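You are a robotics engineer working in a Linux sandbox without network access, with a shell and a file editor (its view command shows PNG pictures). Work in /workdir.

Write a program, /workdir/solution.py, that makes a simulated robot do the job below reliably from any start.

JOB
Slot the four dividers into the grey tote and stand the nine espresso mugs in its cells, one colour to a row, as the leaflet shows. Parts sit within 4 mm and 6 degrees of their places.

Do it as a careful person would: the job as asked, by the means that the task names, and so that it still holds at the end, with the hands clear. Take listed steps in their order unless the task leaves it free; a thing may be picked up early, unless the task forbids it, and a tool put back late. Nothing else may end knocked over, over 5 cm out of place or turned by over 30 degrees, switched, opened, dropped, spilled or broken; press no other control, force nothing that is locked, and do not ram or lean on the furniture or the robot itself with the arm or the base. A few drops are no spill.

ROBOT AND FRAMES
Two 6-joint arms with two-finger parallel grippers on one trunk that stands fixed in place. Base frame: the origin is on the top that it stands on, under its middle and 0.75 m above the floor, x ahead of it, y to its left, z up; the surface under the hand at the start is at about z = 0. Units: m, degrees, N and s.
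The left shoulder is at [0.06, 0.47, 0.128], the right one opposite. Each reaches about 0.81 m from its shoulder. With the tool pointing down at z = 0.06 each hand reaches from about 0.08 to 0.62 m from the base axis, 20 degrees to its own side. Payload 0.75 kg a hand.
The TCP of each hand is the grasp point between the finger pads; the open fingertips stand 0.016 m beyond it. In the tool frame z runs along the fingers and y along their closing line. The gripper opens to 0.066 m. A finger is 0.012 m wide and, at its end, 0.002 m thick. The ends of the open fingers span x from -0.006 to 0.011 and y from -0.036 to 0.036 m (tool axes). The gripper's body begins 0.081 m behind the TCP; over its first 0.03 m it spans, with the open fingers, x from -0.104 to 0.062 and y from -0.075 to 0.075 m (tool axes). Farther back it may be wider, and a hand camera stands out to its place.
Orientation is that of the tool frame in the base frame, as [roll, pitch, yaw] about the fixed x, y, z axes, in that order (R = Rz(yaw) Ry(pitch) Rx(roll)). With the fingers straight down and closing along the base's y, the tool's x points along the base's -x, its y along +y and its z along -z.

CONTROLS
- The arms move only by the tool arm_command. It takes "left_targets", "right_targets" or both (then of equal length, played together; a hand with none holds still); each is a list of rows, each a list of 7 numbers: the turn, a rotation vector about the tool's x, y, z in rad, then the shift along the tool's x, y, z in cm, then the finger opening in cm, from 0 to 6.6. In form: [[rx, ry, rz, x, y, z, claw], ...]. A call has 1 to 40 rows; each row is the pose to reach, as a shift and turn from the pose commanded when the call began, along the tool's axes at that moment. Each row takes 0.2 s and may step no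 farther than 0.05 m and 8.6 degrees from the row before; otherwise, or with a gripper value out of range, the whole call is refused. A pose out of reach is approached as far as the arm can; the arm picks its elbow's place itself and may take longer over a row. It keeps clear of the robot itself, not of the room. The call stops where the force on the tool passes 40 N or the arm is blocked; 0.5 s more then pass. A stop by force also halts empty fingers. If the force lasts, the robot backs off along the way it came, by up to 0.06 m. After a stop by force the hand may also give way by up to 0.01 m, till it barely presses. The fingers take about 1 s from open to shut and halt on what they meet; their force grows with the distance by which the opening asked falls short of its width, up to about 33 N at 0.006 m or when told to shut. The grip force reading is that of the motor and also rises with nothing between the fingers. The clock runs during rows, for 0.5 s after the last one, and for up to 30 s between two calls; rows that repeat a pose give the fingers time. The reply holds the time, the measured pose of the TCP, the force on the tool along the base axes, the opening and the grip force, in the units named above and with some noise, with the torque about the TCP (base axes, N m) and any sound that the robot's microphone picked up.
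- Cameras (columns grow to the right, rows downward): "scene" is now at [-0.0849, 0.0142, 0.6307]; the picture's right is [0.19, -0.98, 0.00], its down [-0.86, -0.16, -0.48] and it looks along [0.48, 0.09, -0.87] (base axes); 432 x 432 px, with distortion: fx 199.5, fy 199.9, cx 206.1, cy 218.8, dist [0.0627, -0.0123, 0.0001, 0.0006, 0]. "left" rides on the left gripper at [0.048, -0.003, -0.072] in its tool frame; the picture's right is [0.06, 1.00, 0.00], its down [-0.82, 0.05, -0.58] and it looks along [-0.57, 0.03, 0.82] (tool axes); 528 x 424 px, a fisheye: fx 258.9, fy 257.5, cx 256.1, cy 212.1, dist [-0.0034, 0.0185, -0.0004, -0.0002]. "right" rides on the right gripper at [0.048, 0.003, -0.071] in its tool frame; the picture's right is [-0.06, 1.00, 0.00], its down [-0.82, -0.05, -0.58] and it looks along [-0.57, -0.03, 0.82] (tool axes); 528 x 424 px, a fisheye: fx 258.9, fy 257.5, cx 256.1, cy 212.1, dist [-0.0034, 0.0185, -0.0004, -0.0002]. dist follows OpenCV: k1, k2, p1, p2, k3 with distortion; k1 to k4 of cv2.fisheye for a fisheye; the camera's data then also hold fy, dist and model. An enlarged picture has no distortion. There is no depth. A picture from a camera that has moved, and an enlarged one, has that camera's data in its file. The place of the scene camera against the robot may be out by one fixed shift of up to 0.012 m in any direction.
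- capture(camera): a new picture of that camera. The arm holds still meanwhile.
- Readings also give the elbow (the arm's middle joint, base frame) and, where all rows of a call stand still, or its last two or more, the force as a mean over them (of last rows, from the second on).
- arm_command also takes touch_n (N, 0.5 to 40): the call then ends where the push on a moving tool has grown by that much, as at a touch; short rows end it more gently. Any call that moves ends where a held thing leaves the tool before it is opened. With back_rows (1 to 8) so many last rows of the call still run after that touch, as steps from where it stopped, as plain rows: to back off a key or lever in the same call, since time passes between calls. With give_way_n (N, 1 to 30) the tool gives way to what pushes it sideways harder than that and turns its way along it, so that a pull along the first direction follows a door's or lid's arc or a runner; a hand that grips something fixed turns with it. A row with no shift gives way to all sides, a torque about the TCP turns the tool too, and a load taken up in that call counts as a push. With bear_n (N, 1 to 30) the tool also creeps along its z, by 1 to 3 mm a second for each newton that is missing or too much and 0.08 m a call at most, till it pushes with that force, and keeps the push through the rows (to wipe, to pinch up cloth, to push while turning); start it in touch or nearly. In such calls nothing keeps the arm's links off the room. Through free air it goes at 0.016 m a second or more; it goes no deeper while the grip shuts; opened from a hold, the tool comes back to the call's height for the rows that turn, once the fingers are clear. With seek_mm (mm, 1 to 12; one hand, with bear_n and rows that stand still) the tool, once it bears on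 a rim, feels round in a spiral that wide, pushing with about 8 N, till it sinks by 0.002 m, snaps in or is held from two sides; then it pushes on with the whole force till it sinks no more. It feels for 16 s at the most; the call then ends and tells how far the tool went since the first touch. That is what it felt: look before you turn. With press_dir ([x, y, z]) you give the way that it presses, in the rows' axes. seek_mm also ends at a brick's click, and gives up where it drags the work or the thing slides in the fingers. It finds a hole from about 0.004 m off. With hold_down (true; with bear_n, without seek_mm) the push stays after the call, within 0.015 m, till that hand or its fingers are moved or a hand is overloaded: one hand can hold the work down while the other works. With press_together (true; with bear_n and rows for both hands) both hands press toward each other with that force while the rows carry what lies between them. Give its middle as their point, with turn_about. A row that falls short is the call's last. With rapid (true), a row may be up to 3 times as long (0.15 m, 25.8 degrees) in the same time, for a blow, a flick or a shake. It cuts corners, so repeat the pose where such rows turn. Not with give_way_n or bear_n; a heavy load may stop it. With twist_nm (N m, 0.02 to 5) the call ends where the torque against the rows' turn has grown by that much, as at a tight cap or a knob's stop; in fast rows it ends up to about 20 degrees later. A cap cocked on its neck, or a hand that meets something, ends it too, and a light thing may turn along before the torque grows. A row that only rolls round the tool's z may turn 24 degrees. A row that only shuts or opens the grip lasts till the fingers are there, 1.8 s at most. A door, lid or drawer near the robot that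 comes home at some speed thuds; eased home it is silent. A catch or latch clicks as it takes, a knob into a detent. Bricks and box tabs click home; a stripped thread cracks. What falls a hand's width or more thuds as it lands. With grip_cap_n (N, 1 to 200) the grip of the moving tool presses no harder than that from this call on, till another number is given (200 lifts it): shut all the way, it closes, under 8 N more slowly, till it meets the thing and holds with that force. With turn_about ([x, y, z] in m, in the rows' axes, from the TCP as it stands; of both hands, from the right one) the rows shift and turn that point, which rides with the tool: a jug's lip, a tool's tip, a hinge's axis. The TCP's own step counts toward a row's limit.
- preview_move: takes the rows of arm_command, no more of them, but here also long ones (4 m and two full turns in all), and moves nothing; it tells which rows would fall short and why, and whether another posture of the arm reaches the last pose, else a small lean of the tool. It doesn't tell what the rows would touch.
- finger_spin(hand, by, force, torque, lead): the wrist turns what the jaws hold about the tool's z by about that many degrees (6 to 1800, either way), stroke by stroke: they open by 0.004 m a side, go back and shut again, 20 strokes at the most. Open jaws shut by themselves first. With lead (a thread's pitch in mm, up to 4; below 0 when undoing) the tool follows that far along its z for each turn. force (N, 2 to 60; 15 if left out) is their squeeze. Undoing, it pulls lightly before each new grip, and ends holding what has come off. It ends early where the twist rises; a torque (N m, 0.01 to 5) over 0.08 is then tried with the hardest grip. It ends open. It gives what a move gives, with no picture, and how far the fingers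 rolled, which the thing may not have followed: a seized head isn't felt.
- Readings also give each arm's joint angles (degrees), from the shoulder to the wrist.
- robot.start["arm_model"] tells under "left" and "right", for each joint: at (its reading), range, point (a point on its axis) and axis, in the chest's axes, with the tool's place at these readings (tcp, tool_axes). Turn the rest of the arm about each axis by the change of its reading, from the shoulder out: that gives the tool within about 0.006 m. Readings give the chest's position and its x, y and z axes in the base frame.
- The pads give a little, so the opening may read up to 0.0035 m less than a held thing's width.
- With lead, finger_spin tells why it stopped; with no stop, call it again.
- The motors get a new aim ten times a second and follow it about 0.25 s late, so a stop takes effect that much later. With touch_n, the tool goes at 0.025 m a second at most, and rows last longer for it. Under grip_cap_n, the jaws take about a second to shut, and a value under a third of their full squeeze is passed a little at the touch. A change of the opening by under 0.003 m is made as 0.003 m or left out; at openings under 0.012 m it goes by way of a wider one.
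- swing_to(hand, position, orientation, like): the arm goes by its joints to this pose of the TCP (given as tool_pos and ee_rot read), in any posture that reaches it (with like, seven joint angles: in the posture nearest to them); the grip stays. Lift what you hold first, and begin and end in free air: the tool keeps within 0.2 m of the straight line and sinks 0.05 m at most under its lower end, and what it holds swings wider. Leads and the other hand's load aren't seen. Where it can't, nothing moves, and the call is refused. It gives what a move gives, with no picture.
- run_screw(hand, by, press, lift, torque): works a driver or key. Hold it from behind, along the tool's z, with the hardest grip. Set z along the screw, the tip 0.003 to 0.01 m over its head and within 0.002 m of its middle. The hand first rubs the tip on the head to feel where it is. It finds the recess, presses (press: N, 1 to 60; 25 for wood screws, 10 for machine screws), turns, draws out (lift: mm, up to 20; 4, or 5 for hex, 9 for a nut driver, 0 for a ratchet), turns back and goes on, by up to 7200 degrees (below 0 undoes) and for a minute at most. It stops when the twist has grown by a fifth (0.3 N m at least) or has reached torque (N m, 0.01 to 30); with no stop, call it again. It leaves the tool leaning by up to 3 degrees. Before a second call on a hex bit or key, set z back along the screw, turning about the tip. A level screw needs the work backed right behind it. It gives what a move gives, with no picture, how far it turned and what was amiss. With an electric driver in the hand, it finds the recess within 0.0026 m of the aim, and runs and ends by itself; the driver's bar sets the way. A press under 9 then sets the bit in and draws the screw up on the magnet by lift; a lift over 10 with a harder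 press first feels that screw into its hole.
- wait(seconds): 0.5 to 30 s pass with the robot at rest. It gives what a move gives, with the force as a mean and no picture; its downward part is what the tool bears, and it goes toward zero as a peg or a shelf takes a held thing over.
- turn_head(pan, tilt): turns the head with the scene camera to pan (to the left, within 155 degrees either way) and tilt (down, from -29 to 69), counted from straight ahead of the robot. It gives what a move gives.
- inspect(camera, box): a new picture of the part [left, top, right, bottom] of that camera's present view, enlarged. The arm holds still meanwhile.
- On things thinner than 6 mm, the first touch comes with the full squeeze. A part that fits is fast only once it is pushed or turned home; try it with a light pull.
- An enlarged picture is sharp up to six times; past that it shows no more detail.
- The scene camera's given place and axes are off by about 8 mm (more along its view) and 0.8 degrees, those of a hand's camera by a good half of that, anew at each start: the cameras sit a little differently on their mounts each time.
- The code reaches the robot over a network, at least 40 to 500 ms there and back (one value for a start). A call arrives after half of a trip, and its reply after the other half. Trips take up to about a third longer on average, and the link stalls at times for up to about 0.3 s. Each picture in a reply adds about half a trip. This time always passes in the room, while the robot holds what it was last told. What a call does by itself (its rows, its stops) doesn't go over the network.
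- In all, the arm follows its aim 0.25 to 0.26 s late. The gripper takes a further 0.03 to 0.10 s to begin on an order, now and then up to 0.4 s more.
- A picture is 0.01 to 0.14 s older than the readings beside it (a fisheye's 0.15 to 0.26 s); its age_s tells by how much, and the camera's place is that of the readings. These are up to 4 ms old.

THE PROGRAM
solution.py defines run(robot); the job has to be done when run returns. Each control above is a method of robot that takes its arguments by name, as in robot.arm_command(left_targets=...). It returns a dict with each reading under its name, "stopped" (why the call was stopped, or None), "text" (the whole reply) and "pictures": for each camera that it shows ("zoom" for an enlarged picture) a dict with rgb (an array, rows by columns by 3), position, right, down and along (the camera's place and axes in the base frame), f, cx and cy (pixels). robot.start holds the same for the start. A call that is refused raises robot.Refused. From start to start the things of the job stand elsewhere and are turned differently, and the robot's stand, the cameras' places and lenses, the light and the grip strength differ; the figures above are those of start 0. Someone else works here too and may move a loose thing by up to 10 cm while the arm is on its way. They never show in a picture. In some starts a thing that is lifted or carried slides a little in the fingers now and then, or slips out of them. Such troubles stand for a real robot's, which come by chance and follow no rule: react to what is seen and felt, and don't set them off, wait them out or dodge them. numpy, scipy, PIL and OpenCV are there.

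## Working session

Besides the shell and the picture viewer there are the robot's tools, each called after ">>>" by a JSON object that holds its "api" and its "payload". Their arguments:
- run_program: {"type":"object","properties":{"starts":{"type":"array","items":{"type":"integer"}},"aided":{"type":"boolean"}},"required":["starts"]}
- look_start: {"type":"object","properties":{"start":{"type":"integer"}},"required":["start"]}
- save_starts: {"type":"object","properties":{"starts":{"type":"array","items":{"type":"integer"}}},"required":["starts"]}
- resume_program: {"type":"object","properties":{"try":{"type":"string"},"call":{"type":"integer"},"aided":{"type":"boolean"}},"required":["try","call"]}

Start 0 reads:
clock: 0.0
left_tool_pos: [0.3455, 0.2356, 0.2574]
left_ee_rot: [179.4, -0.6, 179.9]
left_contact_force: [-0.8, -0.2, -0.6]
left_ft_torque: [0.01, 0.0, 0.03]
left_grip_width: 0.066
left_finger_force: 0.1
left_joint angles: [39.4, 2.8, 0.0, 81.1, -0.1, 97.0, 39.3]
left_elbow: [0.1169, 0.4231, 0.4251]
right_tool_pos: [0.3961, -0.4693, 0.2509]
right_ee_rot: [-179.9, -0.9, -180.0]
right_contact_force: [0.3, 0.3, -0.1]
right_ft_torque: [0.01, 0.0, -0.01]
right_grip_width: 0.066
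right_finger_force: 0.0
right_joint angles: [0.2, -3.8, 0.0, 90.1, -0.1, 94.6, 0.1]
right_elbow: [0.0999, -0.47, 0.431]
chest position: [0.0001, -0.0001, 0.128]
chest axes: [[1.0, 0.0, 0.0], [0.0, 1.0, 0.0], [0.0, 0.0, 1.0]]
head pan, tilt: [10.7, 61.0]
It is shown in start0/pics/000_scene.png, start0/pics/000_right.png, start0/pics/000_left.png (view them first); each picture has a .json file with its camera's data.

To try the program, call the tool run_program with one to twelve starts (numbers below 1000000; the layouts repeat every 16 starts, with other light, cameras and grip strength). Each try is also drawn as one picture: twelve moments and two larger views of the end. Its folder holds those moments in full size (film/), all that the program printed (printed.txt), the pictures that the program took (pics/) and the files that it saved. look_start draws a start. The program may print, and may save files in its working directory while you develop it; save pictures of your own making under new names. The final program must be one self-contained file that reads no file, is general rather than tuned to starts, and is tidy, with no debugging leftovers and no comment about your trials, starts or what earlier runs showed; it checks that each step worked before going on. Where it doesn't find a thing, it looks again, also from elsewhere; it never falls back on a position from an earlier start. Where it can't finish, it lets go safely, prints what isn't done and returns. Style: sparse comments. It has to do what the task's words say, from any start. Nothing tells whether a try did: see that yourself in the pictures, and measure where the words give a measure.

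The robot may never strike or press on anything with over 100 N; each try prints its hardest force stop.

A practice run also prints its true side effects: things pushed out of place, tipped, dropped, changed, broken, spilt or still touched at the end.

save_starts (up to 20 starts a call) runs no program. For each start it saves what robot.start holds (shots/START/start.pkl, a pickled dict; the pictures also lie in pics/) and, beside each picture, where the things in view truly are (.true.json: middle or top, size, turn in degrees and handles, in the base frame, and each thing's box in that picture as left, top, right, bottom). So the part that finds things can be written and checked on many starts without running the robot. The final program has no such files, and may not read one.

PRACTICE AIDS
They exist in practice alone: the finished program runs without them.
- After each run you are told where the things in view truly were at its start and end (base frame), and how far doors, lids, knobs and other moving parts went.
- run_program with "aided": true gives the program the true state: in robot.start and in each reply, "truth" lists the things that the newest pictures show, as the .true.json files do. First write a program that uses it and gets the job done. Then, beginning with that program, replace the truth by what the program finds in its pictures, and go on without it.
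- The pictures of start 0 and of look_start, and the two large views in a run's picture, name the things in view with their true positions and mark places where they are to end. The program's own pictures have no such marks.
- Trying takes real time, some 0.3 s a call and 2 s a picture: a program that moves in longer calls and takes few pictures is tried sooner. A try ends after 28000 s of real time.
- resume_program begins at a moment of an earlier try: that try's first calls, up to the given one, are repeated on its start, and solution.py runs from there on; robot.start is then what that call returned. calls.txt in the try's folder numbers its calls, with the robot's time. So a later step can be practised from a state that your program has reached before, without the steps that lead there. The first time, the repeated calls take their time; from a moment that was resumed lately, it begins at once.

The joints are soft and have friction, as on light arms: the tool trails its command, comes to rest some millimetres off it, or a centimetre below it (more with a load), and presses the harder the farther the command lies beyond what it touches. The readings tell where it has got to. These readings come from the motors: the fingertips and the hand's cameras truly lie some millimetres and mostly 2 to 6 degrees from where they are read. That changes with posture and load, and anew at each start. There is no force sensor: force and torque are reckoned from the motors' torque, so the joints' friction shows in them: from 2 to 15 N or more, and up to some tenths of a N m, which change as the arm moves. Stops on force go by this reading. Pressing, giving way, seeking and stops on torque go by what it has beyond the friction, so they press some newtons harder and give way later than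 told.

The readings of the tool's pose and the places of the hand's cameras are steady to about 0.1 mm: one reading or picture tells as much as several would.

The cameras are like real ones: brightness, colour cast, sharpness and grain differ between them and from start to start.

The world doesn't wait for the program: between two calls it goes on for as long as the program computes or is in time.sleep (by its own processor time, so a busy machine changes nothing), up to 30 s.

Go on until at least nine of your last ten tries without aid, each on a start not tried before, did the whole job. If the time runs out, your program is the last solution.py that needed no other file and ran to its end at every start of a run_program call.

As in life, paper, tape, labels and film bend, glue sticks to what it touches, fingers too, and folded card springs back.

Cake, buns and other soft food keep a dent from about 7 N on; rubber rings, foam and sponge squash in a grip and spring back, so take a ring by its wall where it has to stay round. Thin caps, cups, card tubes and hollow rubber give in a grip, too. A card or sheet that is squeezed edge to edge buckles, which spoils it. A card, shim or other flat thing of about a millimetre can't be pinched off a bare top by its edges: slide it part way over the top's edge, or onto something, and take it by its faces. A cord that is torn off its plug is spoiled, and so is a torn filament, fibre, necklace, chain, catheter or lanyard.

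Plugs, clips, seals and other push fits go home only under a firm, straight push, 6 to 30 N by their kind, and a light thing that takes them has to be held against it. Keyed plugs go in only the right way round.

```bash
cd /workdir; ls -laR . | head -50; for f in start0/pics/*.json; do echo $f; cat $f; echo; done; nproc; free -g; python3 -c "import sys,cv2,scipy,numpy;print(sys.version,cv2.__version__,scipy.__version__,numpy.__version__)"
```

```text
.:
total 16
drwxr-xr-x  4 agent agent 4096 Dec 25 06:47 .
drwxr-xr-x 22 root  root  4096 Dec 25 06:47 ..
drwxr-xr-x  2 agent agent 4096 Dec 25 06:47 pics
drwxr-xr-x  3 agent agent 4096 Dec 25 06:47 start0

./pics:
total 8
drwxr-xr-x 2 agent agent 4096 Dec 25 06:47 .
drwxr-xr-x 4 agent agent 4096 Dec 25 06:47 ..

./start0:
total 12
drwxr-xr-x 3 agent agent 4096 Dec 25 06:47 .
drwxr-xr-x 4 agent agent 4096 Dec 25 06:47 ..
drwxr-xr-x 2 agent agent 4096 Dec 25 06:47 pics

./start0/pics:
total 932
drwxr-xr-x 2 agent agent   4096 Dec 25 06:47 .
drwxr-xr-x 3 agent agent   4096 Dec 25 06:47 ..
-rw-r--r-- 1 agent agent    273 Jan  1  1970 000_left.json
-rw-r--r-- 1 agent agent 369355 Jan  1  1970 000_left.png
-rw-r--r-- 1 agent agent    276 Jan  1  1970 000_right.json
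-rw-r--r-- 1 agent agent 284129 Jan  1  1970 000_right.png
-rw-r--r-- 1 agent agent    277 Jan  1  1970 000_scene.json
-rw-r--r-- 1 agent agent 270792 Jan  1  1970 000_scene.png
start0/pics/000_left.json
{"position": [0.2994, 0.232, 0.3282], "right": [-0.0571, 0.9983, 0.012], "down": [0.8228, 0.0402, 0.567], "along": [0.5655, 0.0423, -0.8236], "f": 258.9, "cx": 256.1, "cy": 212.1, "fy": 257.5, "dist": [-0.0034, 0.0185, -0.0004, -0.0002], "model": "fisheye", "age_s": 0.175}
start0/pics/000_right.json
{"position": [0.35, -0.4662, 0.3235], "right": [0.0595, 0.9982, -0.0016], "down": [0.8253, -0.0484, 0.5626], "along": [0.5615, -0.0348, -0.8268], "f": 258.9, "cx": 256.1, "cy": 212.1, "fy": 257.5, "dist": [-0.0034, 0.0185, -0.0004, -0.0002], "model": "fisheye", "age_s": 0.24}
start0/pics/000_scene.json
{"position": [-0.0849, 0.0142, 0.6307], "right": [0.1862, -0.9825, 0.0], "down": [-0.8593, -0.1628, -0.4848], "along": [0.4764, 0.0903, -0.8746], "f": 199.5, "cx": 206.1, "cy": 218.8, "fy": 199.9, "dist": [0.0627, -0.0123, 0.0001, 0.0006, 0], "model": "radial", "age_s": 0.024}
2
               total        used        free      shared  buff/cache   available
Mem:               3           0           3           0           0           3
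Swap:              0           0           0
3.13.15 (main, Aug  5 2026, 12:25:43) [GCC 15.3.0] 4.12.0 1.16.1 2.3.5
```

View /workdir/start0/pics/000_scene.png

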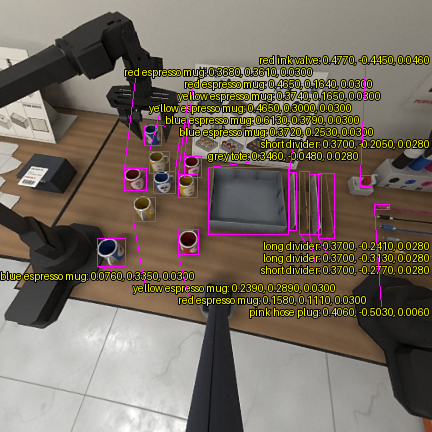

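View /workdir/start0/pics/000_left.png

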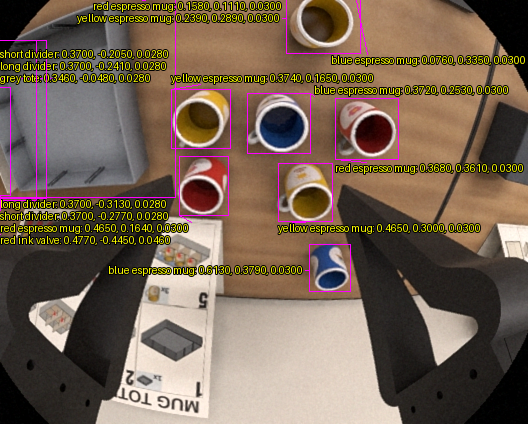

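View /workdir/start0/pics/000_right.png

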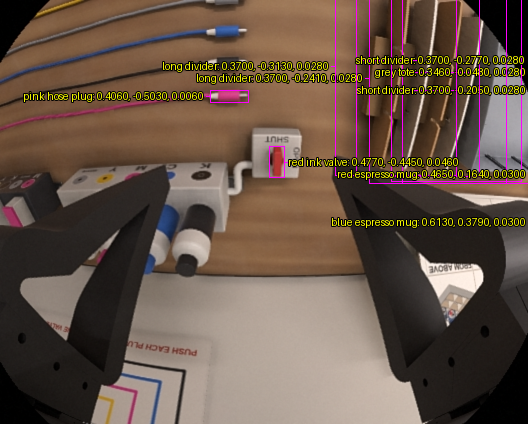

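>>> {"api": "save_starts", "payload": {"starts": [0,1,2,3,4,5,6,7,8,9,10,11,12,13,14,15]}}

```text
shots/0: start.pkl, pics/000_scene.true.json, pics/000_right.true.json, pics/000_left.true.json
shots/1: start.pkl, pics/000_scene.true.json, pics/000_right.true.json, pics/000_left.true.json
shots/2: start.pkl, pics/000_scene.true.json, pics/000_right.true.json, pics/000_left.true.json
shots/3: start.pkl, pics/000_scene.true.json, pics/000_right.true.json, pics/000_left.true.json
shots/4: start.pkl, pics/000_scene.true.json, pics/000_right.true.json, pics/000_left.true.json
shots/5: start.pkl, pics/000_scene.true.json, pics/000_right.true.json, pics/000_left.true.json
shots/6: start.pkl, pics/000_scene.true.json, pics/000_right.true.json, pics/000_left.true.json
shots/7: start.pkl, pics/000_scene.true.json, pics/000_right.true.json, pics/000_left.true.json
shots/8: start.pkl, pics/000_scene.true.json, pics/000_right.true.json, pics/000_left.true.json
shots/9: start.pkl, pics/000_scene.true.json, pics/000_right.true.json, pics/000_left.true.json
shots/10: start.pkl, pics/000_scene.true.json, pics/000_right.true.json, pics/000_left.true.json
shots/11: start.pkl, pics/000_scene.true.json, pics/000_right.true.json, pics/000_left.true.json
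shots/12: start.pkl, pics/000_scene.true.json, pics/000_right.true.json, pics/000_left.true.json
shots/13: start.pkl, pics/000_scene.true.json, pics/000_right.true.json, pics/000_left.true.json
shots/14: start.pkl, pics/000_scene.true.json, pics/000_right.true.json, pics/000_left.true.json
shots/15: start.pkl, pics/000_scene.true.json, pics/000_right.true.json, pics/000_left.true.json
```

>>> {"api": "look_start", "payload": {"start": 1}}

```text
clock: 0.0
left_tool_pos: [0.3306, 0.1217, 0.22]
left_ee_rot: [179.3, -0.5, 179.7]
left_contact_force: [0.5, -0.4, -0.1]
left_ft_torque: [0.0, -0.02, -0.02]
left_grip_width: 0.066
left_finger_force: 0.1
left_joint angles: [52.2, 17.2, 0.0, 68.5, 0.0, 95.3, 51.8]
left_elbow: [0.149, 0.3547, 0.397]
right_tool_pos: [0.3293, -0.1263, 0.2201]
right_ee_rot: [-179.3, -0.6, -179.8]
right_contact_force: [0.6, -1.1, 0.5]
right_ft_torque: [0.0, -0.02, 0.02]
right_grip_width: 0.066
right_finger_force: 0.0
right_joint angles: [51.9, 16.1, 0.0, 70.1, 0.0, 94.8, 51.7]
right_elbow: [0.1472, -0.359, 0.3999]
chest position: [-0.0003, 0.0001, 0.1281]
chest axes: [[1.0, 0.0004, 0.0], [-0.0004, 1.0, 0.0], [0.0, 0.0, 1.0]]
head pan, tilt: [7.3, 58.0]
pictures: runs/002_start1/pics/000_scene.png, runs/002_start1/pics/000_right.png, runs/002_start1/pics/000_left.png
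```

```bash
cd /workdir; ls -R shots/0 runs; cat shots/0/pics/000_scene.true.json; echo; python3 -c "
import pickle
s=pickle.load(open('shots/0/start.pkl','rb'))
for k,v in s.items():
    if k=='pictures':
        for c,p in v.items(): print(c,{a:(b if a!='rgb' else b.shape) for a,b in p.items()})
    else: print(k,repr(v))
"
```

```text
runs:
002_start1

runs/002_start1:
pics

runs/002_start1/pics:
000_left.json
000_left.png
000_right.json
000_right.png
000_scene.json
000_scene.png

shots/0:
pics
start.pkl

shots/0/pics:
000_left.json
000_left.png
000_left.true.json
000_right.json
000_right.png
000_right.true.json
000_scene.json
000_scene.png
000_scene.true.json
{"time_s": 0.0, "things": [{"name": "grey tote", "centre": [0.346, -0.048, 0.028], "size": [0.245, 0.227, 0.056], "yaw": -85.0, "tilt": 0, "foot_top_z": [0.0, 0.056], "box": [208, 167, 288, 234]}, {"name": "long divider", "centre": [0.37, -0.241, 0.028], "size": [0.235, 0.003, 0.046], "yaw": 0.0, "tilt": 0, "foot_top_z": [0.005, 0.051], "box": [299, 171, 309, 234]}, {"name": "short divider", "centre": [0.37, -0.205, 0.028], "size": [0.217, 0.003, 0.046], "yaw": 0.0, "tilt": 0, "foot_top_z": [0.005, 0.051], "box": [289, 172, 296, 230]}, {"name": "long divider", "centre": [0.37, -0.313, 0.028], "size": [0.235, 0.003, 0.046], "yaw": 0.0, "tilt": 0, "foot_top_z": [0.005, 0.051], "box": [318, 173, 334, 238]}, {"name": "short divider", "centre": [0.37, -0.277, 0.028], "size": [0.217, 0.003, 0.046], "yaw": 0.0, "tilt": 0, "foot_top_z": [0.005, 0.051], "box": [309, 174, 321, 234]}, {"name": "blue espresso mug", "centre": [0.372, 0.253, 0.03], "size": [0.073, 0.056, 0.06], "yaw": -52.0, "tilt": 0, "foot_top_z": [0.0, 0.06], "box": [153, 171, 175, 193]}, {"name": "blue espresso mug", "centre": [0.076, 0.335, 0.03], "size":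 [0.073, 0.056, 0.06], "yaw": -158.0, "tilt": 0, "foot_top_z": [0.0, 0.06], "box": [97, 238, 125, 266]}, {"name": "blue espresso mug", "centre": [0.613, 0.379, 0.03], "size": [0.073, 0.056, 0.06], "yaw": 33.0, "tilt": 0, "foot_top_z": [0.0, 0.06], "box": [144, 125, 161, 145]}, {"name": "yellow espresso mug", "centre": [0.239, 0.289, 0.03], "size": [0.073, 0.056, 0.06], "yaw": -169.0, "tilt": 0, "foot_top_z": [0.0, 0.06], "box": [133, 197, 155, 221]}, {"name": "yellow espresso mug", "centre": [0.465, 0.3, 0.03], "size": [0.073, 0.056, 0.06], "yaw": -53.0, "tilt": 0, "foot_top_z": [0.0, 0.06], "box": [149, 151, 169, 173]}, {"name": "yellow espresso mug", "centre": [0.374, 0.165, 0.03], "size": [0.073, 0.056, 0.06], "yaw": -37.0, "tilt": 0, "foot_top_z": [0.0, 0.06], "box": [178, 174, 197, 197]}, {"name": "red espresso mug", "centre": [0.465, 0.164, 0.03], "size": [0.073, 0.056, 0.06], "yaw": -42.0, "tilt": 0, "foot_top_z": [0.0, 0.06], "box": [184, 156, 201, 177]}, {"name": "red espresso mug", "centre": [0.368, 0.361, 0.03], "size": [0.073, 0.056, 0.06], "yaw": -33.0, "tilt": 0, "foot_top_z": [0.0, 0.06], "box": [124, 168, 146, 190]}, {"name": "red espresso mug", "centre": [0.158, 0.111, 0.03], "size": [0.073, 0.056, 0.06], "yaw": -6.0, "tilt": 0, "foot_top_z": [0.0, 0.06], "box": [178, 229, 198, 254]}, {"name": "red ink valve", "centre": [0.477, -0.445, 0.046], "handles": [[0.476, -0.445, 0.05]], "moves": "turns", "axis": [0.0, 0.0, -1.0], "pivot": [0.48, -0.445, 0.035], "now": 0.0, "shut_open": [0.0, 90.0], "box": [360, 175, 371, 186]}, {"name": "pink hose plug", "centre": [0.406, -0.503, 0.006], "size": [0.013, 0.013, 0.046], "yaw": 179.0, "tilt": 90, "foot_top_z": [-0.001, 0.014], "box": [374, 204, 389, 209]}]}
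stopped None
text 'clock: 0.0\nleft_tool_pos: [0.3455, 0.2356, 0.2574]\nleft_ee_rot: [179.4, -0.6, 179.9]\nleft_contact_force: [-0.8, -0.2, -0.6]\nleft_ft_torque: [0.01, 0.0, 0.03]\nleft_grip_width: 0.066\nleft_finger_force: 0.1\nleft_joint angles: [39.4, 2.8, 0.0, 81.1, -0.1, 97.0, 39.3]\nleft_elbow: [0.1169, 0.4231, 0.4251]\nright_tool_pos: [0.3961, -0.4693, 0.2509]\nright_ee_rot: [-179.9, -0.9, -180.0]\nright_contact_force: [0.3, 0.3, -0.1]\nright_ft_torque: [0.01, 0.0, -0.01]\nright_grip_width: 0.066\nright_finger_force: 0.0\nright_joint angles: [0.2, -3.8, 0.0, 90.1, -0.1, 94.6, 0.1]\nright_elbow: [0.0999, -0.47, 0.431]\nchest position: [0.0001, -0.0001, 0.128]\nchest axes: [[1.0, 0.0, 0.0], [0.0, 1.0, 0.0], [0.0, 0.0, 1.0]]\nhead pan, tilt: [10.7, 61.0]'
clock 0.0
left_tool_pos [0.3455, 0.2356, 0.2574]
left_ee_rot [179.4, -0.6, 179.9]
left_contact_force [-0.8, -0.2, -0.6]
left_ft_torque [0.01, 0.0, 0.03]
left_grip_width 0.066
left_finger_force 0.1
left_joint angles [39.4, 2.8, 0.0, 81.1, -0.1, 97.0, 39.3]
left_elbow [0.1169, 0.4231, 0.4251]
right_tool_pos [0.3961, -0.4693, 0.2509]
right_ee_rot [-179.9, -0.9, -180.0]
right_contact_force [0.3, 0.3, -0.1]
right_ft_torque [0.01, 0.0, -0.01]
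right_grip_width 0.066
right_finger_force 0.0
right_joint angles [0.2, -3.8, 0.0, 90.1, -0.1, 94.6, 0.1]
right_elbow [0.0999, -0.47, 0.431]
chest position [0.0001, -0.0001, 0.128]
chest axes [[1.0, 0.0, 0.0], [0.0, 1.0, 0.0], [0.0, 0.0, 1.0]]
head pan, tilt [10.7, 61.0]
scene {'position': array([-0.0849,  0.0142,  0.6307]), 'right': array([ 0.1862, -0.9825,  0.    ]), 'down': array([-0.8593, -0.1628, -0.4848]), 'along': array([ 0.4764,  0.0903, -0.8746]), 'f': 199.5, 'cx': 206.1, 'cy': 218.8, 'fy': 199.9, 'dist': array([ 0.0627, -0.0123,  0.0001,  0.0006,  0.    ]), 'model': 'radial', 'age_s': 0.024, 'rgb': (432, 432, 3)}
right {'position': array([ 0.35  , -0.4662,  0.3235]), 'right': array([ 0.0595,  0.9982, -0.0016]), 'down': array([ 0.8253, -0.0484,  0.5626]), 'along': array([ 0.5615, -0.0348, -0.8268]), 'f': 258.9, 'cx': 256.1, 'cy': 212.1, 'fy': 257.5, 'dist': array([-0.0034,  0.0185, -0.0004, -0.0002]), 'model': 'fisheye', 'age_s': 0.24, 'rgb': (424, 528, 3)}
left {'position': array([0.2994, 0.232 , 0.3282]), 'right': array([-0.0571,  0.9983,  0.012 ]), 'down': array([0.8228, 0.0402, 0.567 ]), 'along': array([ 0.5655,  0.0423, -0.8236]), 'f': 258.9, 'cx': 256.1, 'cy': 212.1, 'fy': 257.5, 'dist': array([-0.0034,  0.0185, -0.0004, -0.0002]), 'model': 'fisheye', 'age_s': 0.175, 'rgb': (424, 528, 3)}
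arm_model {'left': {'at': [39.42, 2.77, 0.0, 81.06, -0.06, 97.01, 39.25], 'range': [[-175.0, 175.0], [-104.0, 70.0], [0.0, 0.0], [2.0, 178.0], [-175.0, 175.0], [-105.0, 126.0], [-175.0, 175.0]], 'point': [[0.06, 0.47, -0.048], [0.06, 0.47, 0.0], [0.06, 0.47, 0.0], [0.1172, 0.423, 0.2968], [0.2708, 0.2967, 0.3183], [0.3476, 0.2336, 0.329], [0.3464, 0.2347, 0.2243]], 'axis': [[0.0, 0.0, -1.0], [0.635, 0.7725, 0.0], [0.0, 0.0, 0.0], [0.635, 0.7725, 0.0], [-0.768, 0.6313, -0.1074], [0.6349, 0.7726, 0.0011], [0.0108, -0.0102, 0.9999]], 'slides': [False, False, False, False, False, False, False], 'tcp': [0.3455, 0.2357, 0.1293], 'tool_axes': [[-0.9999, 0.0019, 0.01], [0.002, 0.9999, 0.0102], [-0.01, 0.0102, -0.9999]]}, 'right': {'at': [0.16, -3.75, 0.0, 90.07, -0.08, 94.59, 0.07], 'range': [[-175.0, 175.0], [-104.0, 70.0], [0.0, 0.0], [2.0, 178.0], [-175.0, 175.0], [-105.0, 126.0], [-175.0, 175.0]], 'point': [[0.06, -0.47, -0.048], [0.06, -0.47, 0.0], [0.06, -0.47, 0.0], [0.0998, -0.4699, 0.3033], [0.2994, -0.4693, 0.3162], [0.3992, -0.469, 0.3226], [0.3975, -0.4692, 0.2179]], 'axis': [[0.0, 0.0, 1.0], [-0.0029, 1.0, 0.0], [0.0, 0.0, 0.0], [-0.0029, 1.0, 0.0], [0.9979, 0.0028, 0.0643], [-0.0028, 1.0, -0.0014], [-0.0157, -0.0014, -0.9999]], 'slides': [False, False, False, False, False, False, False], 'tcp': [0.3961, -0.4693, 0.1229], 'tool_axes': [[-0.9999, -0.0006, 0.0149], [-0.0007, 1.0, -0.0014], [-0.0149, -0.0014, -0.9999]]}}
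```

View /workdir/runs/002_start1/pics/000_scene.png

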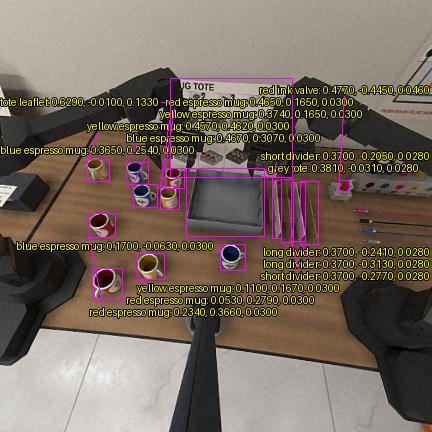

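```bash
cd /workdir; mkdir -p tmp; cat > tmp/m.py <<'E'
import pickle,json,numpy as np,cv2
ims=[]
for i in range(16):
    s=pickle.load(open(f'shots/{i}/start.pkl','rb'))
    ims.append(s['pictures']['scene']['rgb'][:,:,::-1])
    T={}
    for c in ['scene','left','right']:
        for t in json.load(open(f'shots/{i}/pics/000_{c}.true.json'))['things']:
            T[(t['name'],tuple(t['centre']))]=t
    print('---',i,s['left_tool_pos'],s['right_tool_pos'],s['head pan, tilt'],s['pictures']['scene']['position'],s['pictures']['scene']['f'],s['pictures']['left']['f'],s['chest position'],s['arm_model']['left']['point'][1])
    print('  ',' | '.join(f"{t['name'].replace(' espresso mug','')} {t['centre'][0]:.3f},{t['centre'][1]:.3f} {t.get('yaw')}" for t in T.values() if 'mug' in t['name'] or 'tote' in t['name'] or 'divider' in t['name']))
    print('  other', [ (t['name'],t['centre'],t.get('size')) for t in T.values() if not('espresso' in t['name'] or 'grey tote' in t['name'] or 'divider' in t['name'])])
for k in range(2):
    cv2.imwrite(f'tmp/mont{k}.png',np.vstack([np.hstack(ims[k*8+r*4:k*8+r*4+4]) for r in range(2)]))
E
python3 tmp/m.py
```

```text
--- 0 [0.3455, 0.2356, 0.2574] [0.3961, -0.4693, 0.2509] [10.7, 61.0] [-0.0849  0.0142  0.6307] 199.5 258.9 [0.0001, -0.0001, 0.128] [0.06, 0.47, 0.0]
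   grey tote 0.346,-0.048 -85.0 | long divider 0.370,-0.241 0.0 | short divider 0.370,-0.205 0.0 | long divider 0.370,-0.313 0.0 | short divider 0.370,-0.277 0.0 | blue 0.372,0.253 -52.0 | blue 0.076,0.335 -158.0 | blue 0.613,0.379 33.0 | yellow 0.239,0.289 -169.0 | yellow 0.465,0.300 -53.0 | yellow 0.374,0.165 -37.0 | red 0.465,0.164 -42.0 | red 0.368,0.361 -33.0 | red 0.158,0.111 -6.0
  other [('red ink valve', [0.477, -0.445, 0.046], None), ('pink hose plug', [0.406, -0.503, 0.006], [0.013, 0.013, 0.046])]
--- 1 [0.3306, 0.1217, 0.22] [0.3293, -0.1263, 0.2201] [7.3, 58.0] [-0.0798  0.0103  0.6348] 208.6 258.9 [-0.0003, 0.0001, 0.1281] [0.06, 0.47, 0.0]
   grey tote 0.381,-0.031 -91.0 | long divider 0.370,-0.241 0.0 | short divider 0.370,-0.205 0.0 | long divider 0.370,-0.313 0.0 | short divider 0.370,-0.277 0.0 | blue 0.365,0.254 -82.0 | blue 0.170,-0.063 -74.0 | blue 0.467,0.307 -103.0 | yellow 0.457,0.462 -179.0 | yellow 0.110,0.167 -115.0 | yellow 0.374,0.165 -37.0 | red 0.465,0.165 -42.0 | red 0.053,0.279 160.0 | red 0.234,0.366 73.0 | tote leaflet 0.629,-0.010 -89.0
  other [('tote leaflet', [0.629, -0.01, 0.133], [0.42, 0.193, 0.265]), ('red ink valve', [0.477, -0.445, 0.046], None)]
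--- 2 [0.313, 0.1632, 0.2492] [0.3348, -0.1095, 0.259] [-0.6, 52.6] [-0.0719 -0.0008  0.6428] 164.4 258.9 [0.0001, 0.0002, 0.128] [0.06, 0.47, 0.0]
   grey tote 0.384,-0.084 -94.0 | long divider 0.370,-0.291 0.0 | short divider 0.370,-0.255 0.0 | long divider 0.370,-0.363 0.0 | short divider 0.370,-0.327 0.0 | blue 0.162,-0.033 163.0 | blue 0.138,0.074 -130.0 | blue 0.576,0.337 -69.0 | yellow 0.402,0.399 -106.0 | yellow 0.535,0.203 -11.0 | yellow 0.357,0.123 -64.0 | red 0.458,0.106 -178.0 | red 0.389,0.238 -121.0 | red 0.255,0.260 83.0 | tote leaflet 0.634,-0.070 -90.0
  other [('tote leaflet', [0.634, -0.07, 0.133], [0.42, 0.193, 0.265])]
--- 3 [0.3734, 0.2859, 0.2479] [0.341, -0.0895, 0.2196] [8.5, 55.9] [-0.0771  0.0124  0.6379] 187.5 258.9 [0.0002, -0.0001, 0.128] [0.06, 0.47, 0.0]
   grey tote 0.373,-0.033 -95.0 | long divider 0.370,-0.241 0.0 | short divider 0.370,-0.205 0.0 | long divider 0.370,-0.313 0.0 | short divider 0.370,-0.277 0.0 | blue 0.402,0.302 -36.0 | blue 0.246,0.160 -42.0 | blue 0.376,0.483 179.0 | yellow 0.468,0.411 -172.0 | yellow 0.582,0.272 81.0 | yellow 0.373,0.159 -31.0 | red 0.466,0.187 -39.0 | red 0.287,0.396 24.0 | red 0.249,0.290 -64.0 | tote leaflet 0.634,-0.020 -90.0
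  other [('tote leaflet', [0.634, -0.02, 0.133], [0.42, 0.193, 0.265]), ('red ink valve', [0.477, -0.445, 0.046], None)]
--- 4 [0.3211, 0.1469, 0.2632] [0.3252, -0.1373, 0.249] [0.6, 66.2] [-0.0917  0.0007  0.6242] 192.2 258.9 [0.0001, 0.0001, 0.1279] [0.06, 0.47, 0.0]
   grey tote 0.352,-0.074 -88.0 | long divider 0.320,-0.291 0.0 | short divider 0.320,-0.255 0.0 | long divider 0.320,-0.363 0.0 | short divider 0.320,-0.327 0.0 | blue 0.353,0.313 31.0 | blue 0.137,-0.087 -96.0 | blue 0.537,0.324 42.0 | yellow 0.055,0.119 -122.0 | yellow 0.454,0.207 -44.0 | yellow 0.318,0.117 -30.0 | red 0.421,0.114 -38.0 | red 0.114,0.254 -109.0 | red 0.235,0.290 166.0 | tote leaflet 0.584,-0.070 -90.0
  other [('tote leaflet', [0.584, -0.07, 0.133], [0.42, 0.193, 0.265]), ('red ink valve', [0.427, -0.495, 0.046], None)]
--- 5 [0.3917, 0.2794, 0.2221] [0.3372, -0.1024, 0.2208] [8.7, 58.8] [-0.0812  0.0121  0.6338] 201.2 258.9 [0.0, -0.0001, 0.1282] [0.06, 0.47, 0.0]
   grey tote 0.379,-0.038 11.0 | long divider 0.370,-0.241 0.0 | short divider 0.370,-0.205 0.0 | long divider 0.370,-0.313 0.0 | short divider 0.370,-0.277 0.0 | blue 0.130,0.269 138.0 | blue 0.100,0.084 137.0 | blue 0.551,0.436 -43.0 | yellow 0.253,0.453 105.0 | yellow 0.549,0.286 13.0 | yellow 0.322,0.174 -44.0 | red 0.436,0.209 -29.0 | red 0.432,0.337 16.0 | red 0.280,0.337 95.0 | tote leaflet 0.634,-0.020 -90.0
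  other [('tote leaflet', [0.634, -0.02, 0.133], [0.42, 0.193, 0.265]), ('red ink valve', [0.477, -0.445, 0.046], None)]
--- 6 [0.3673, 0.4472, 0.319] [0.3955, -0.4711, 0.2034] [14.6, 55.9] [-0.0789  0.0211  0.6379] 210.8 258.9 [-0.0002, 0.0001, 0.1281] [0.06, 0.47, 0.0]
   grey tote 0.326,0.028 -88.0 | long divider 0.320,-0.191 0.0 | short divider 0.320,-0.155 0.0 | long divider 0.320,-0.263 0.0 | short divider 0.320,-0.227 0.0 | blue 0.322,0.303 -52.0 | blue 0.100,0.277 112.0 | blue 0.514,0.316 78.0 | yellow 0.187,0.388 -150.0 | yellow 0.215,0.499 40.0 | yellow 0.324,0.215 -37.0 | red 0.415,0.214 -42.0 | red 0.423,0.339 3.0 | red 0.075,0.101 144.0
  other [('red ink valve', [0.427, -0.395, 0.046], None), ('pink hose plug', [0.356, -0.453, 0.006], [0.013, 0.013, 0.046])]
--- 7 [0.3318, 0.331, 0.3191] [0.2883, -0.021, 0.219] [8.0, 51.4] [-0.0712  0.0125  0.6447] 209.6 258.9 [0.0001, -0.0001, 0.1279] [0.06, 0.47, 0.0]
   grey tote 0.383,-0.038 -99.0 | long divider 0.370,-0.241 0.0 | short divider 0.370,-0.205 0.0 | long divider 0.370,-0.313 0.0 | short divider 0.370,-0.277 0.0 | blue 0.363,0.174 -58.0 | blue 0.195,0.352 177.0 | blue 0.631,0.321 113.0 | yellow 0.273,0.439 84.0 | yellow 0.417,0.294 88.0 | yellow 0.130,0.075 85.0 | red 0.468,0.178 -8.0 | red 0.403,0.469 44.0 | red 0.245,0.240 179.0 | tote leaflet 0.628,-0.012 -90.0
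  other [('tote leaflet', [0.628, -0.012, 0.133], [0.42, 0.193, 0.265]), ('address label', [0.278, 0.675, 0.075], [0.06, 0.08, 0.0])]
--- 8 [0.3653, 0.2014, 0.2201] [0.3388, -0.0983, 0.2195] [5.0, 53.2] [-0.073   0.0076  0.6419] 180.2 258.9 [-0.0, 0.0001, 0.1279] [0.06, 0.47, 0.0]
   grey tote 0.391,-0.041 -95.0 | long divider 0.370,-0.241 0.0 | short divider 0.370,-0.205 0.0 | long divider 0.370,-0.313 0.0 | short divider 0.370,-0.277 0.0 | blue 0.372,0.253 -52.0 | blue 0.149,-0.045 -140.0 | blue 0.612,0.289 -51.0 | yellow 0.208,0.357 25.0 | yellow 0.500,0.279 -46.0 | yellow 0.107,0.078 72.0 | red 0.433,0.152 -36.0 | red 0.367,0.433 35.0 | red 0.206,0.215 -22.0 | tote leaflet 0.628,-0.005 -90.0
  other [('tote leaflet', [0.628, -0.005, 0.133], [0.42, 0.193, 0.265]), ('red ink valve', [0.477, -0.445, 0.046], None)]
--- 9 [0.3637, 0.2053, 0.2207] [0.3178, -0.1529, 0.2201] [5.1, 58.4] [-0.0802  0.0071  0.6343] 179.9 258.9 [-0.0001, 0.0, 0.128] [0.06, 0.47, 0.0]
   grey tote 0.339,-0.075 -93.0 | long divider 0.320,-0.291 0.0 | short divider 0.320,-0.255 0.0 | long divider 0.320,-0.363 0.0 | short divider 0.320,-0.327 0.0 | blue 0.276,0.264 24.0 | blue 0.110,-0.059 -106.0 | blue 0.548,0.309 -42.0 | yellow 0.076,0.312 -104.0 | yellow 0.418,0.248 -87.0 | yellow 0.279,0.141 -34.0 | red 0.410,0.141 -11.0 | red 0.371,0.410 -133.0 | red 0.104,0.124 -168.0 | tote leaflet 0.577,-0.125 -91.0
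  other [('tote leaflet', [0.577, -0.125, 0.133], [0.42, 0.193, 0.265]), ('red ink valve', [0.427, -0.495, 0.046], None)]
--- 10 [0.3088, 0.1724, 0.285] [0.3257, -0.1354, 0.22] [4.4, 60.0] [-0.0823  0.006   0.6321] 211.5 258.9 [-0.0002, 0.0, 0.1279] [0.06, 0.47, 0.0]
   grey tote 0.342,-0.096 -82.0 | long divider 0.320,-0.291 0.0 | short divider 0.320,-0.255 0.0 | long divider 0.320,-0.363 0.0 | short divider 0.320,-0.327 0.0 | blue 0.350,0.230 -42.0 | blue 0.253,0.110 -38.0 | blue 0.486,0.346 149.0 | yellow 0.211,0.332 24.0 | yellow 0.547,0.231 151.0 | yellow 0.106,-0.012 -69.0 | red 0.409,0.114 -52.0 | red 0.327,0.397 -38.0 | red 0.130,0.149 -44.0 | tote leaflet 0.584,-0.070 -90.0
  other [('tote leaflet', [0.584, -0.07, 0.133], [0.42, 0.193, 0.265]), ('red ink valve', [0.427, -0.495, 0.046], None)]
--- 11 [0.2801, 0.2166, 0.3166] [0.2796, -0.0716, 0.275] [10.5, 64.4] [-0.0901  0.013   0.6264] 163.9 258.9 [-0.0, -0.0001, 0.1278] [0.06, 0.47, 0.0]
   grey tote 0.345,-0.043 -92.0 | long divider 0.370,-0.241 0.0 | short divider 0.370,-0.205 0.0 | long divider 0.370,-0.313 0.0 | short divider 0.370,-0.277 0.0 | blue 0.111,0.318 -79.0 | blue 0.328,0.140 163.0 | blue 0.530,0.412 144.0 | yellow 0.259,0.390 86.0 | yellow 0.499,0.299 128.0 | yellow 0.069,0.133 142.0 | red 0.455,0.178 -50.0 | red 0.387,0.370 -66.0 | red 0.202,0.153 -12.0 | tote leaflet 0.632,-0.003 -91.0
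  other [('tote leaflet', [0.632, -0.003, 0.133], [0.42, 0.193, 0.265])]
--- 12 [0.2779, 0.2193, 0.312] [0.3463, -0.0693, 0.22] [9.6, 53.0] [-0.0735  0.0146  0.6422] 163.5 258.9 [0.0001, 0.0002, 0.128] [0.06, 0.47, 0.0]
   grey tote 0.359,-0.032 -10.0 | long divider 0.370,-0.241 0.0 | short divider 0.370,-0.205 0.0 | long divider 0.370,-0.313 0.0 | short divider 0.370,-0.277 0.0 | blue 0.171,0.166 -134.0 | blue 0.278,0.195 -49.0 | blue 0.540,0.433 -35.0 | yellow 0.408,0.472 109.0 | yellow 0.595,0.285 -115.0 | yellow 0.374,0.165 -37.0 | red 0.465,0.165 -42.0 | red 0.444,0.312 -14.0 | red 0.280,0.358 -7.0 | tote leaflet 0.625,-0.029 -90.0
  other [('tote leaflet', [0.625, -0.029, 0.133], [0.42, 0.193, 0.265]), ('red ink valve', [0.477, -0.445, 0.046], None)]
--- 13 [0.365, 0.2023, 0.2205] [0.34, -0.0919, 0.2191] [5.6, 58.3] [-0.08    0.0079  0.6345] 217.0 258.9 [0.0001, -0.0001, 0.1279] [0.06, 0.47, 0.0]
   grey tote 0.368,-0.043 -87.0 | long divider 0.370,-0.241 0.0 | short divider 0.370,-0.205 0.0 | long divider 0.370,-0.313 0.0 | short divider 0.370,-0.277 0.0 | blue 0.372,0.253 -52.0 | blue 0.178,0.067 -52.0 | blue 0.636,0.314 141.0 | yellow 0.080,0.265 -158.0 | yellow 0.478,0.289 19.0 | yellow 0.074,0.167 -97.0 | red 0.441,0.150 -43.0 | red 0.279,0.363 -41.0 | red 0.267,0.206 -57.0 | tote leaflet 0.630,-0.015 -89.0
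  other [('tote leaflet', [0.63, -0.015, 0.133], [0.42, 0.193, 0.265]), ('red ink valve', [0.477, -0.445, 0.046], None)]
--- 14 [0.3431, 0.239, 0.2491] [0.2823, -0.0614, 0.2675] [8.2, 49.7] [-0.0692  0.0131  0.6473] 189.5 258.9 [0.0001, -0.0, 0.128] [0.06, 0.47, 0.0]
   grey tote 0.382,-0.027 -92.0 | long divider 0.370,-0.241 0.0 | short divider 0.370,-0.205 0.0 | long divider 0.370,-0.313 0.0 | short divider 0.370,-0.277 0.0 | blue 0.109,0.316 -52.0 | blue 0.179,0.059 -174.0 | blue 0.458,0.287 -75.0 | yellow 0.287,0.413 18.0 | yellow 0.637,0.269 69.0 | yellow 0.371,0.168 -37.0 | red 0.466,0.180 -41.0 | red 0.346,0.306 -10.0 | red 0.260,0.201 8.0 | tote leaflet 0.634,-0.020 -90.0
  other [('tote leaflet', [0.634, -0.02, 0.133], [0.42, 0.193, 0.265])]
--- 15 [0.3217, 0.1466, 0.2734] [0.3358, -0.1071, 0.2198] [9.4, 56.9] [-0.0788  0.0134  0.6365] 192.5 258.9 [0.0001, -0.0, 0.1282] [0.06, 0.47, 0.0]
   grey tote 0.328,-0.101 -95.0 | long divider 0.320,-0.291 0.0 | short divider 0.320,-0.255 0.0 | long divider 0.320,-0.363 0.0 | short divider 0.320,-0.327 0.0 | blue 0.322,0.203 -52.0 | blue 0.112,0.093 -148.0 | blue 0.525,0.265 -9.0 | yellow 0.008,0.312 127.0 | yellow 0.417,0.214 -49.0 | yellow 0.281,0.112 -33.0 | red 0.413,0.096 -29.0 | red 0.363,0.321 168.0 | red 0.199,0.205 -77.0 | tote leaflet 0.579,-0.077 -90.0
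  other [('tote leaflet', [0.579, -0.077, 0.133], [0.42, 0.193, 0.265]), ('red ink valve', [0.427, -0.495, 0.046], None)]
```

View /workdir/tmp/mont0.png

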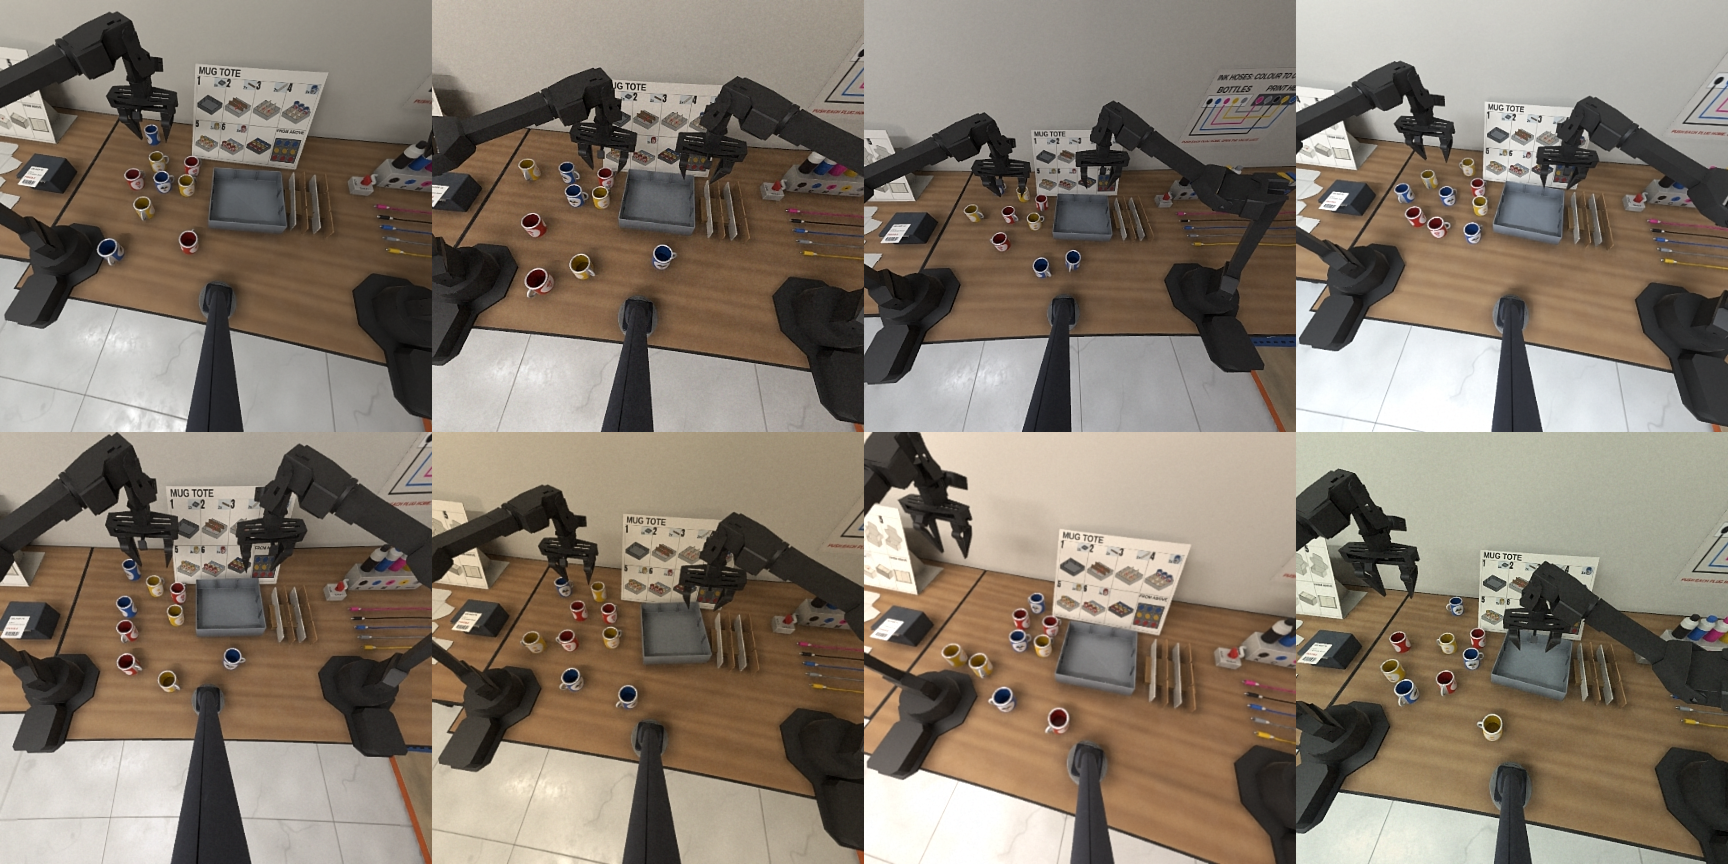

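View /workdir/tmp/mont1.png

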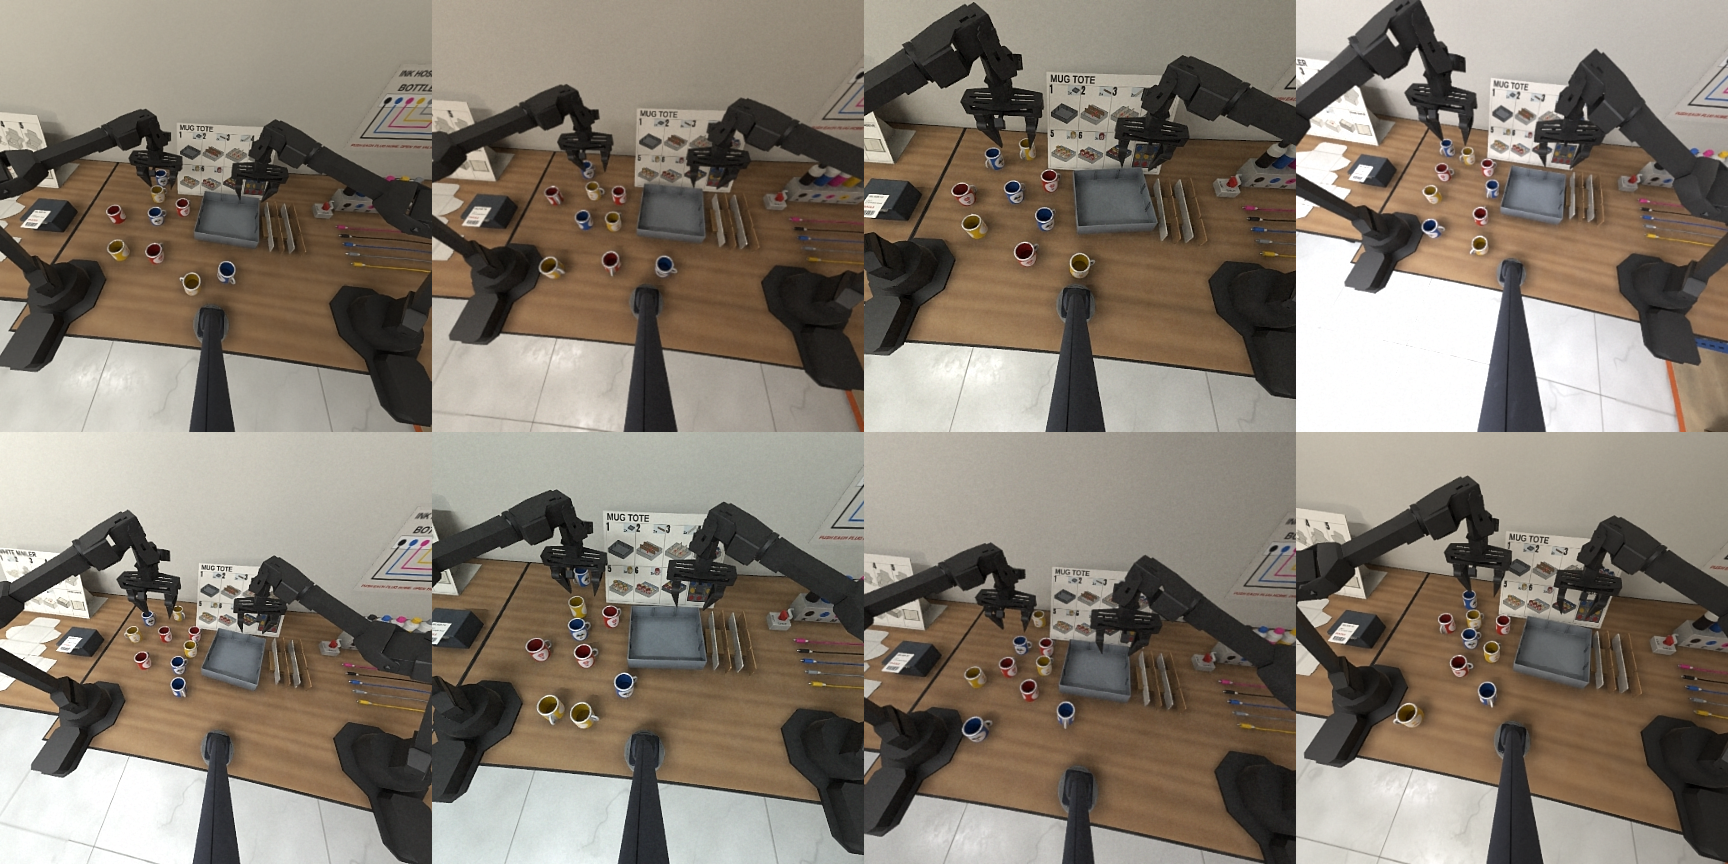

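```bash
cd /workdir; cat > solution.py <<'E'
import numpy as np, cv2
def run(robot):
    def z(box,name,cam='scene'):
        r=robot.inspect(camera=cam,box=box)
        p=r['pictures']['zoom']
        print(name,{k:(v if k!='rgb' else v.shape) for k,v in p.items()})
        print(r['text'])
        cv2.imwrite(name+'.png',p['rgb'][:,:,::-1])
    z([188,55,332,175],'leaf')
    z([190,62,262,122],'leaf1')
    z([256,65,328,125],'leaf2')
    z([188,112,260,172],'leaf3')
    z([250,112,322,172],'leaf4')
    z([200,155,300,245],'tote')
    z([275,160,347,245],'div')
    z([120,140,205,225],'mugs')
    z([330,0,528,200],'rdiv','right')
    z([160,70,400,240],'lmugs','left')
    z([0,20,180,220],'ltote','left')
E
```

```text
(no output)
```

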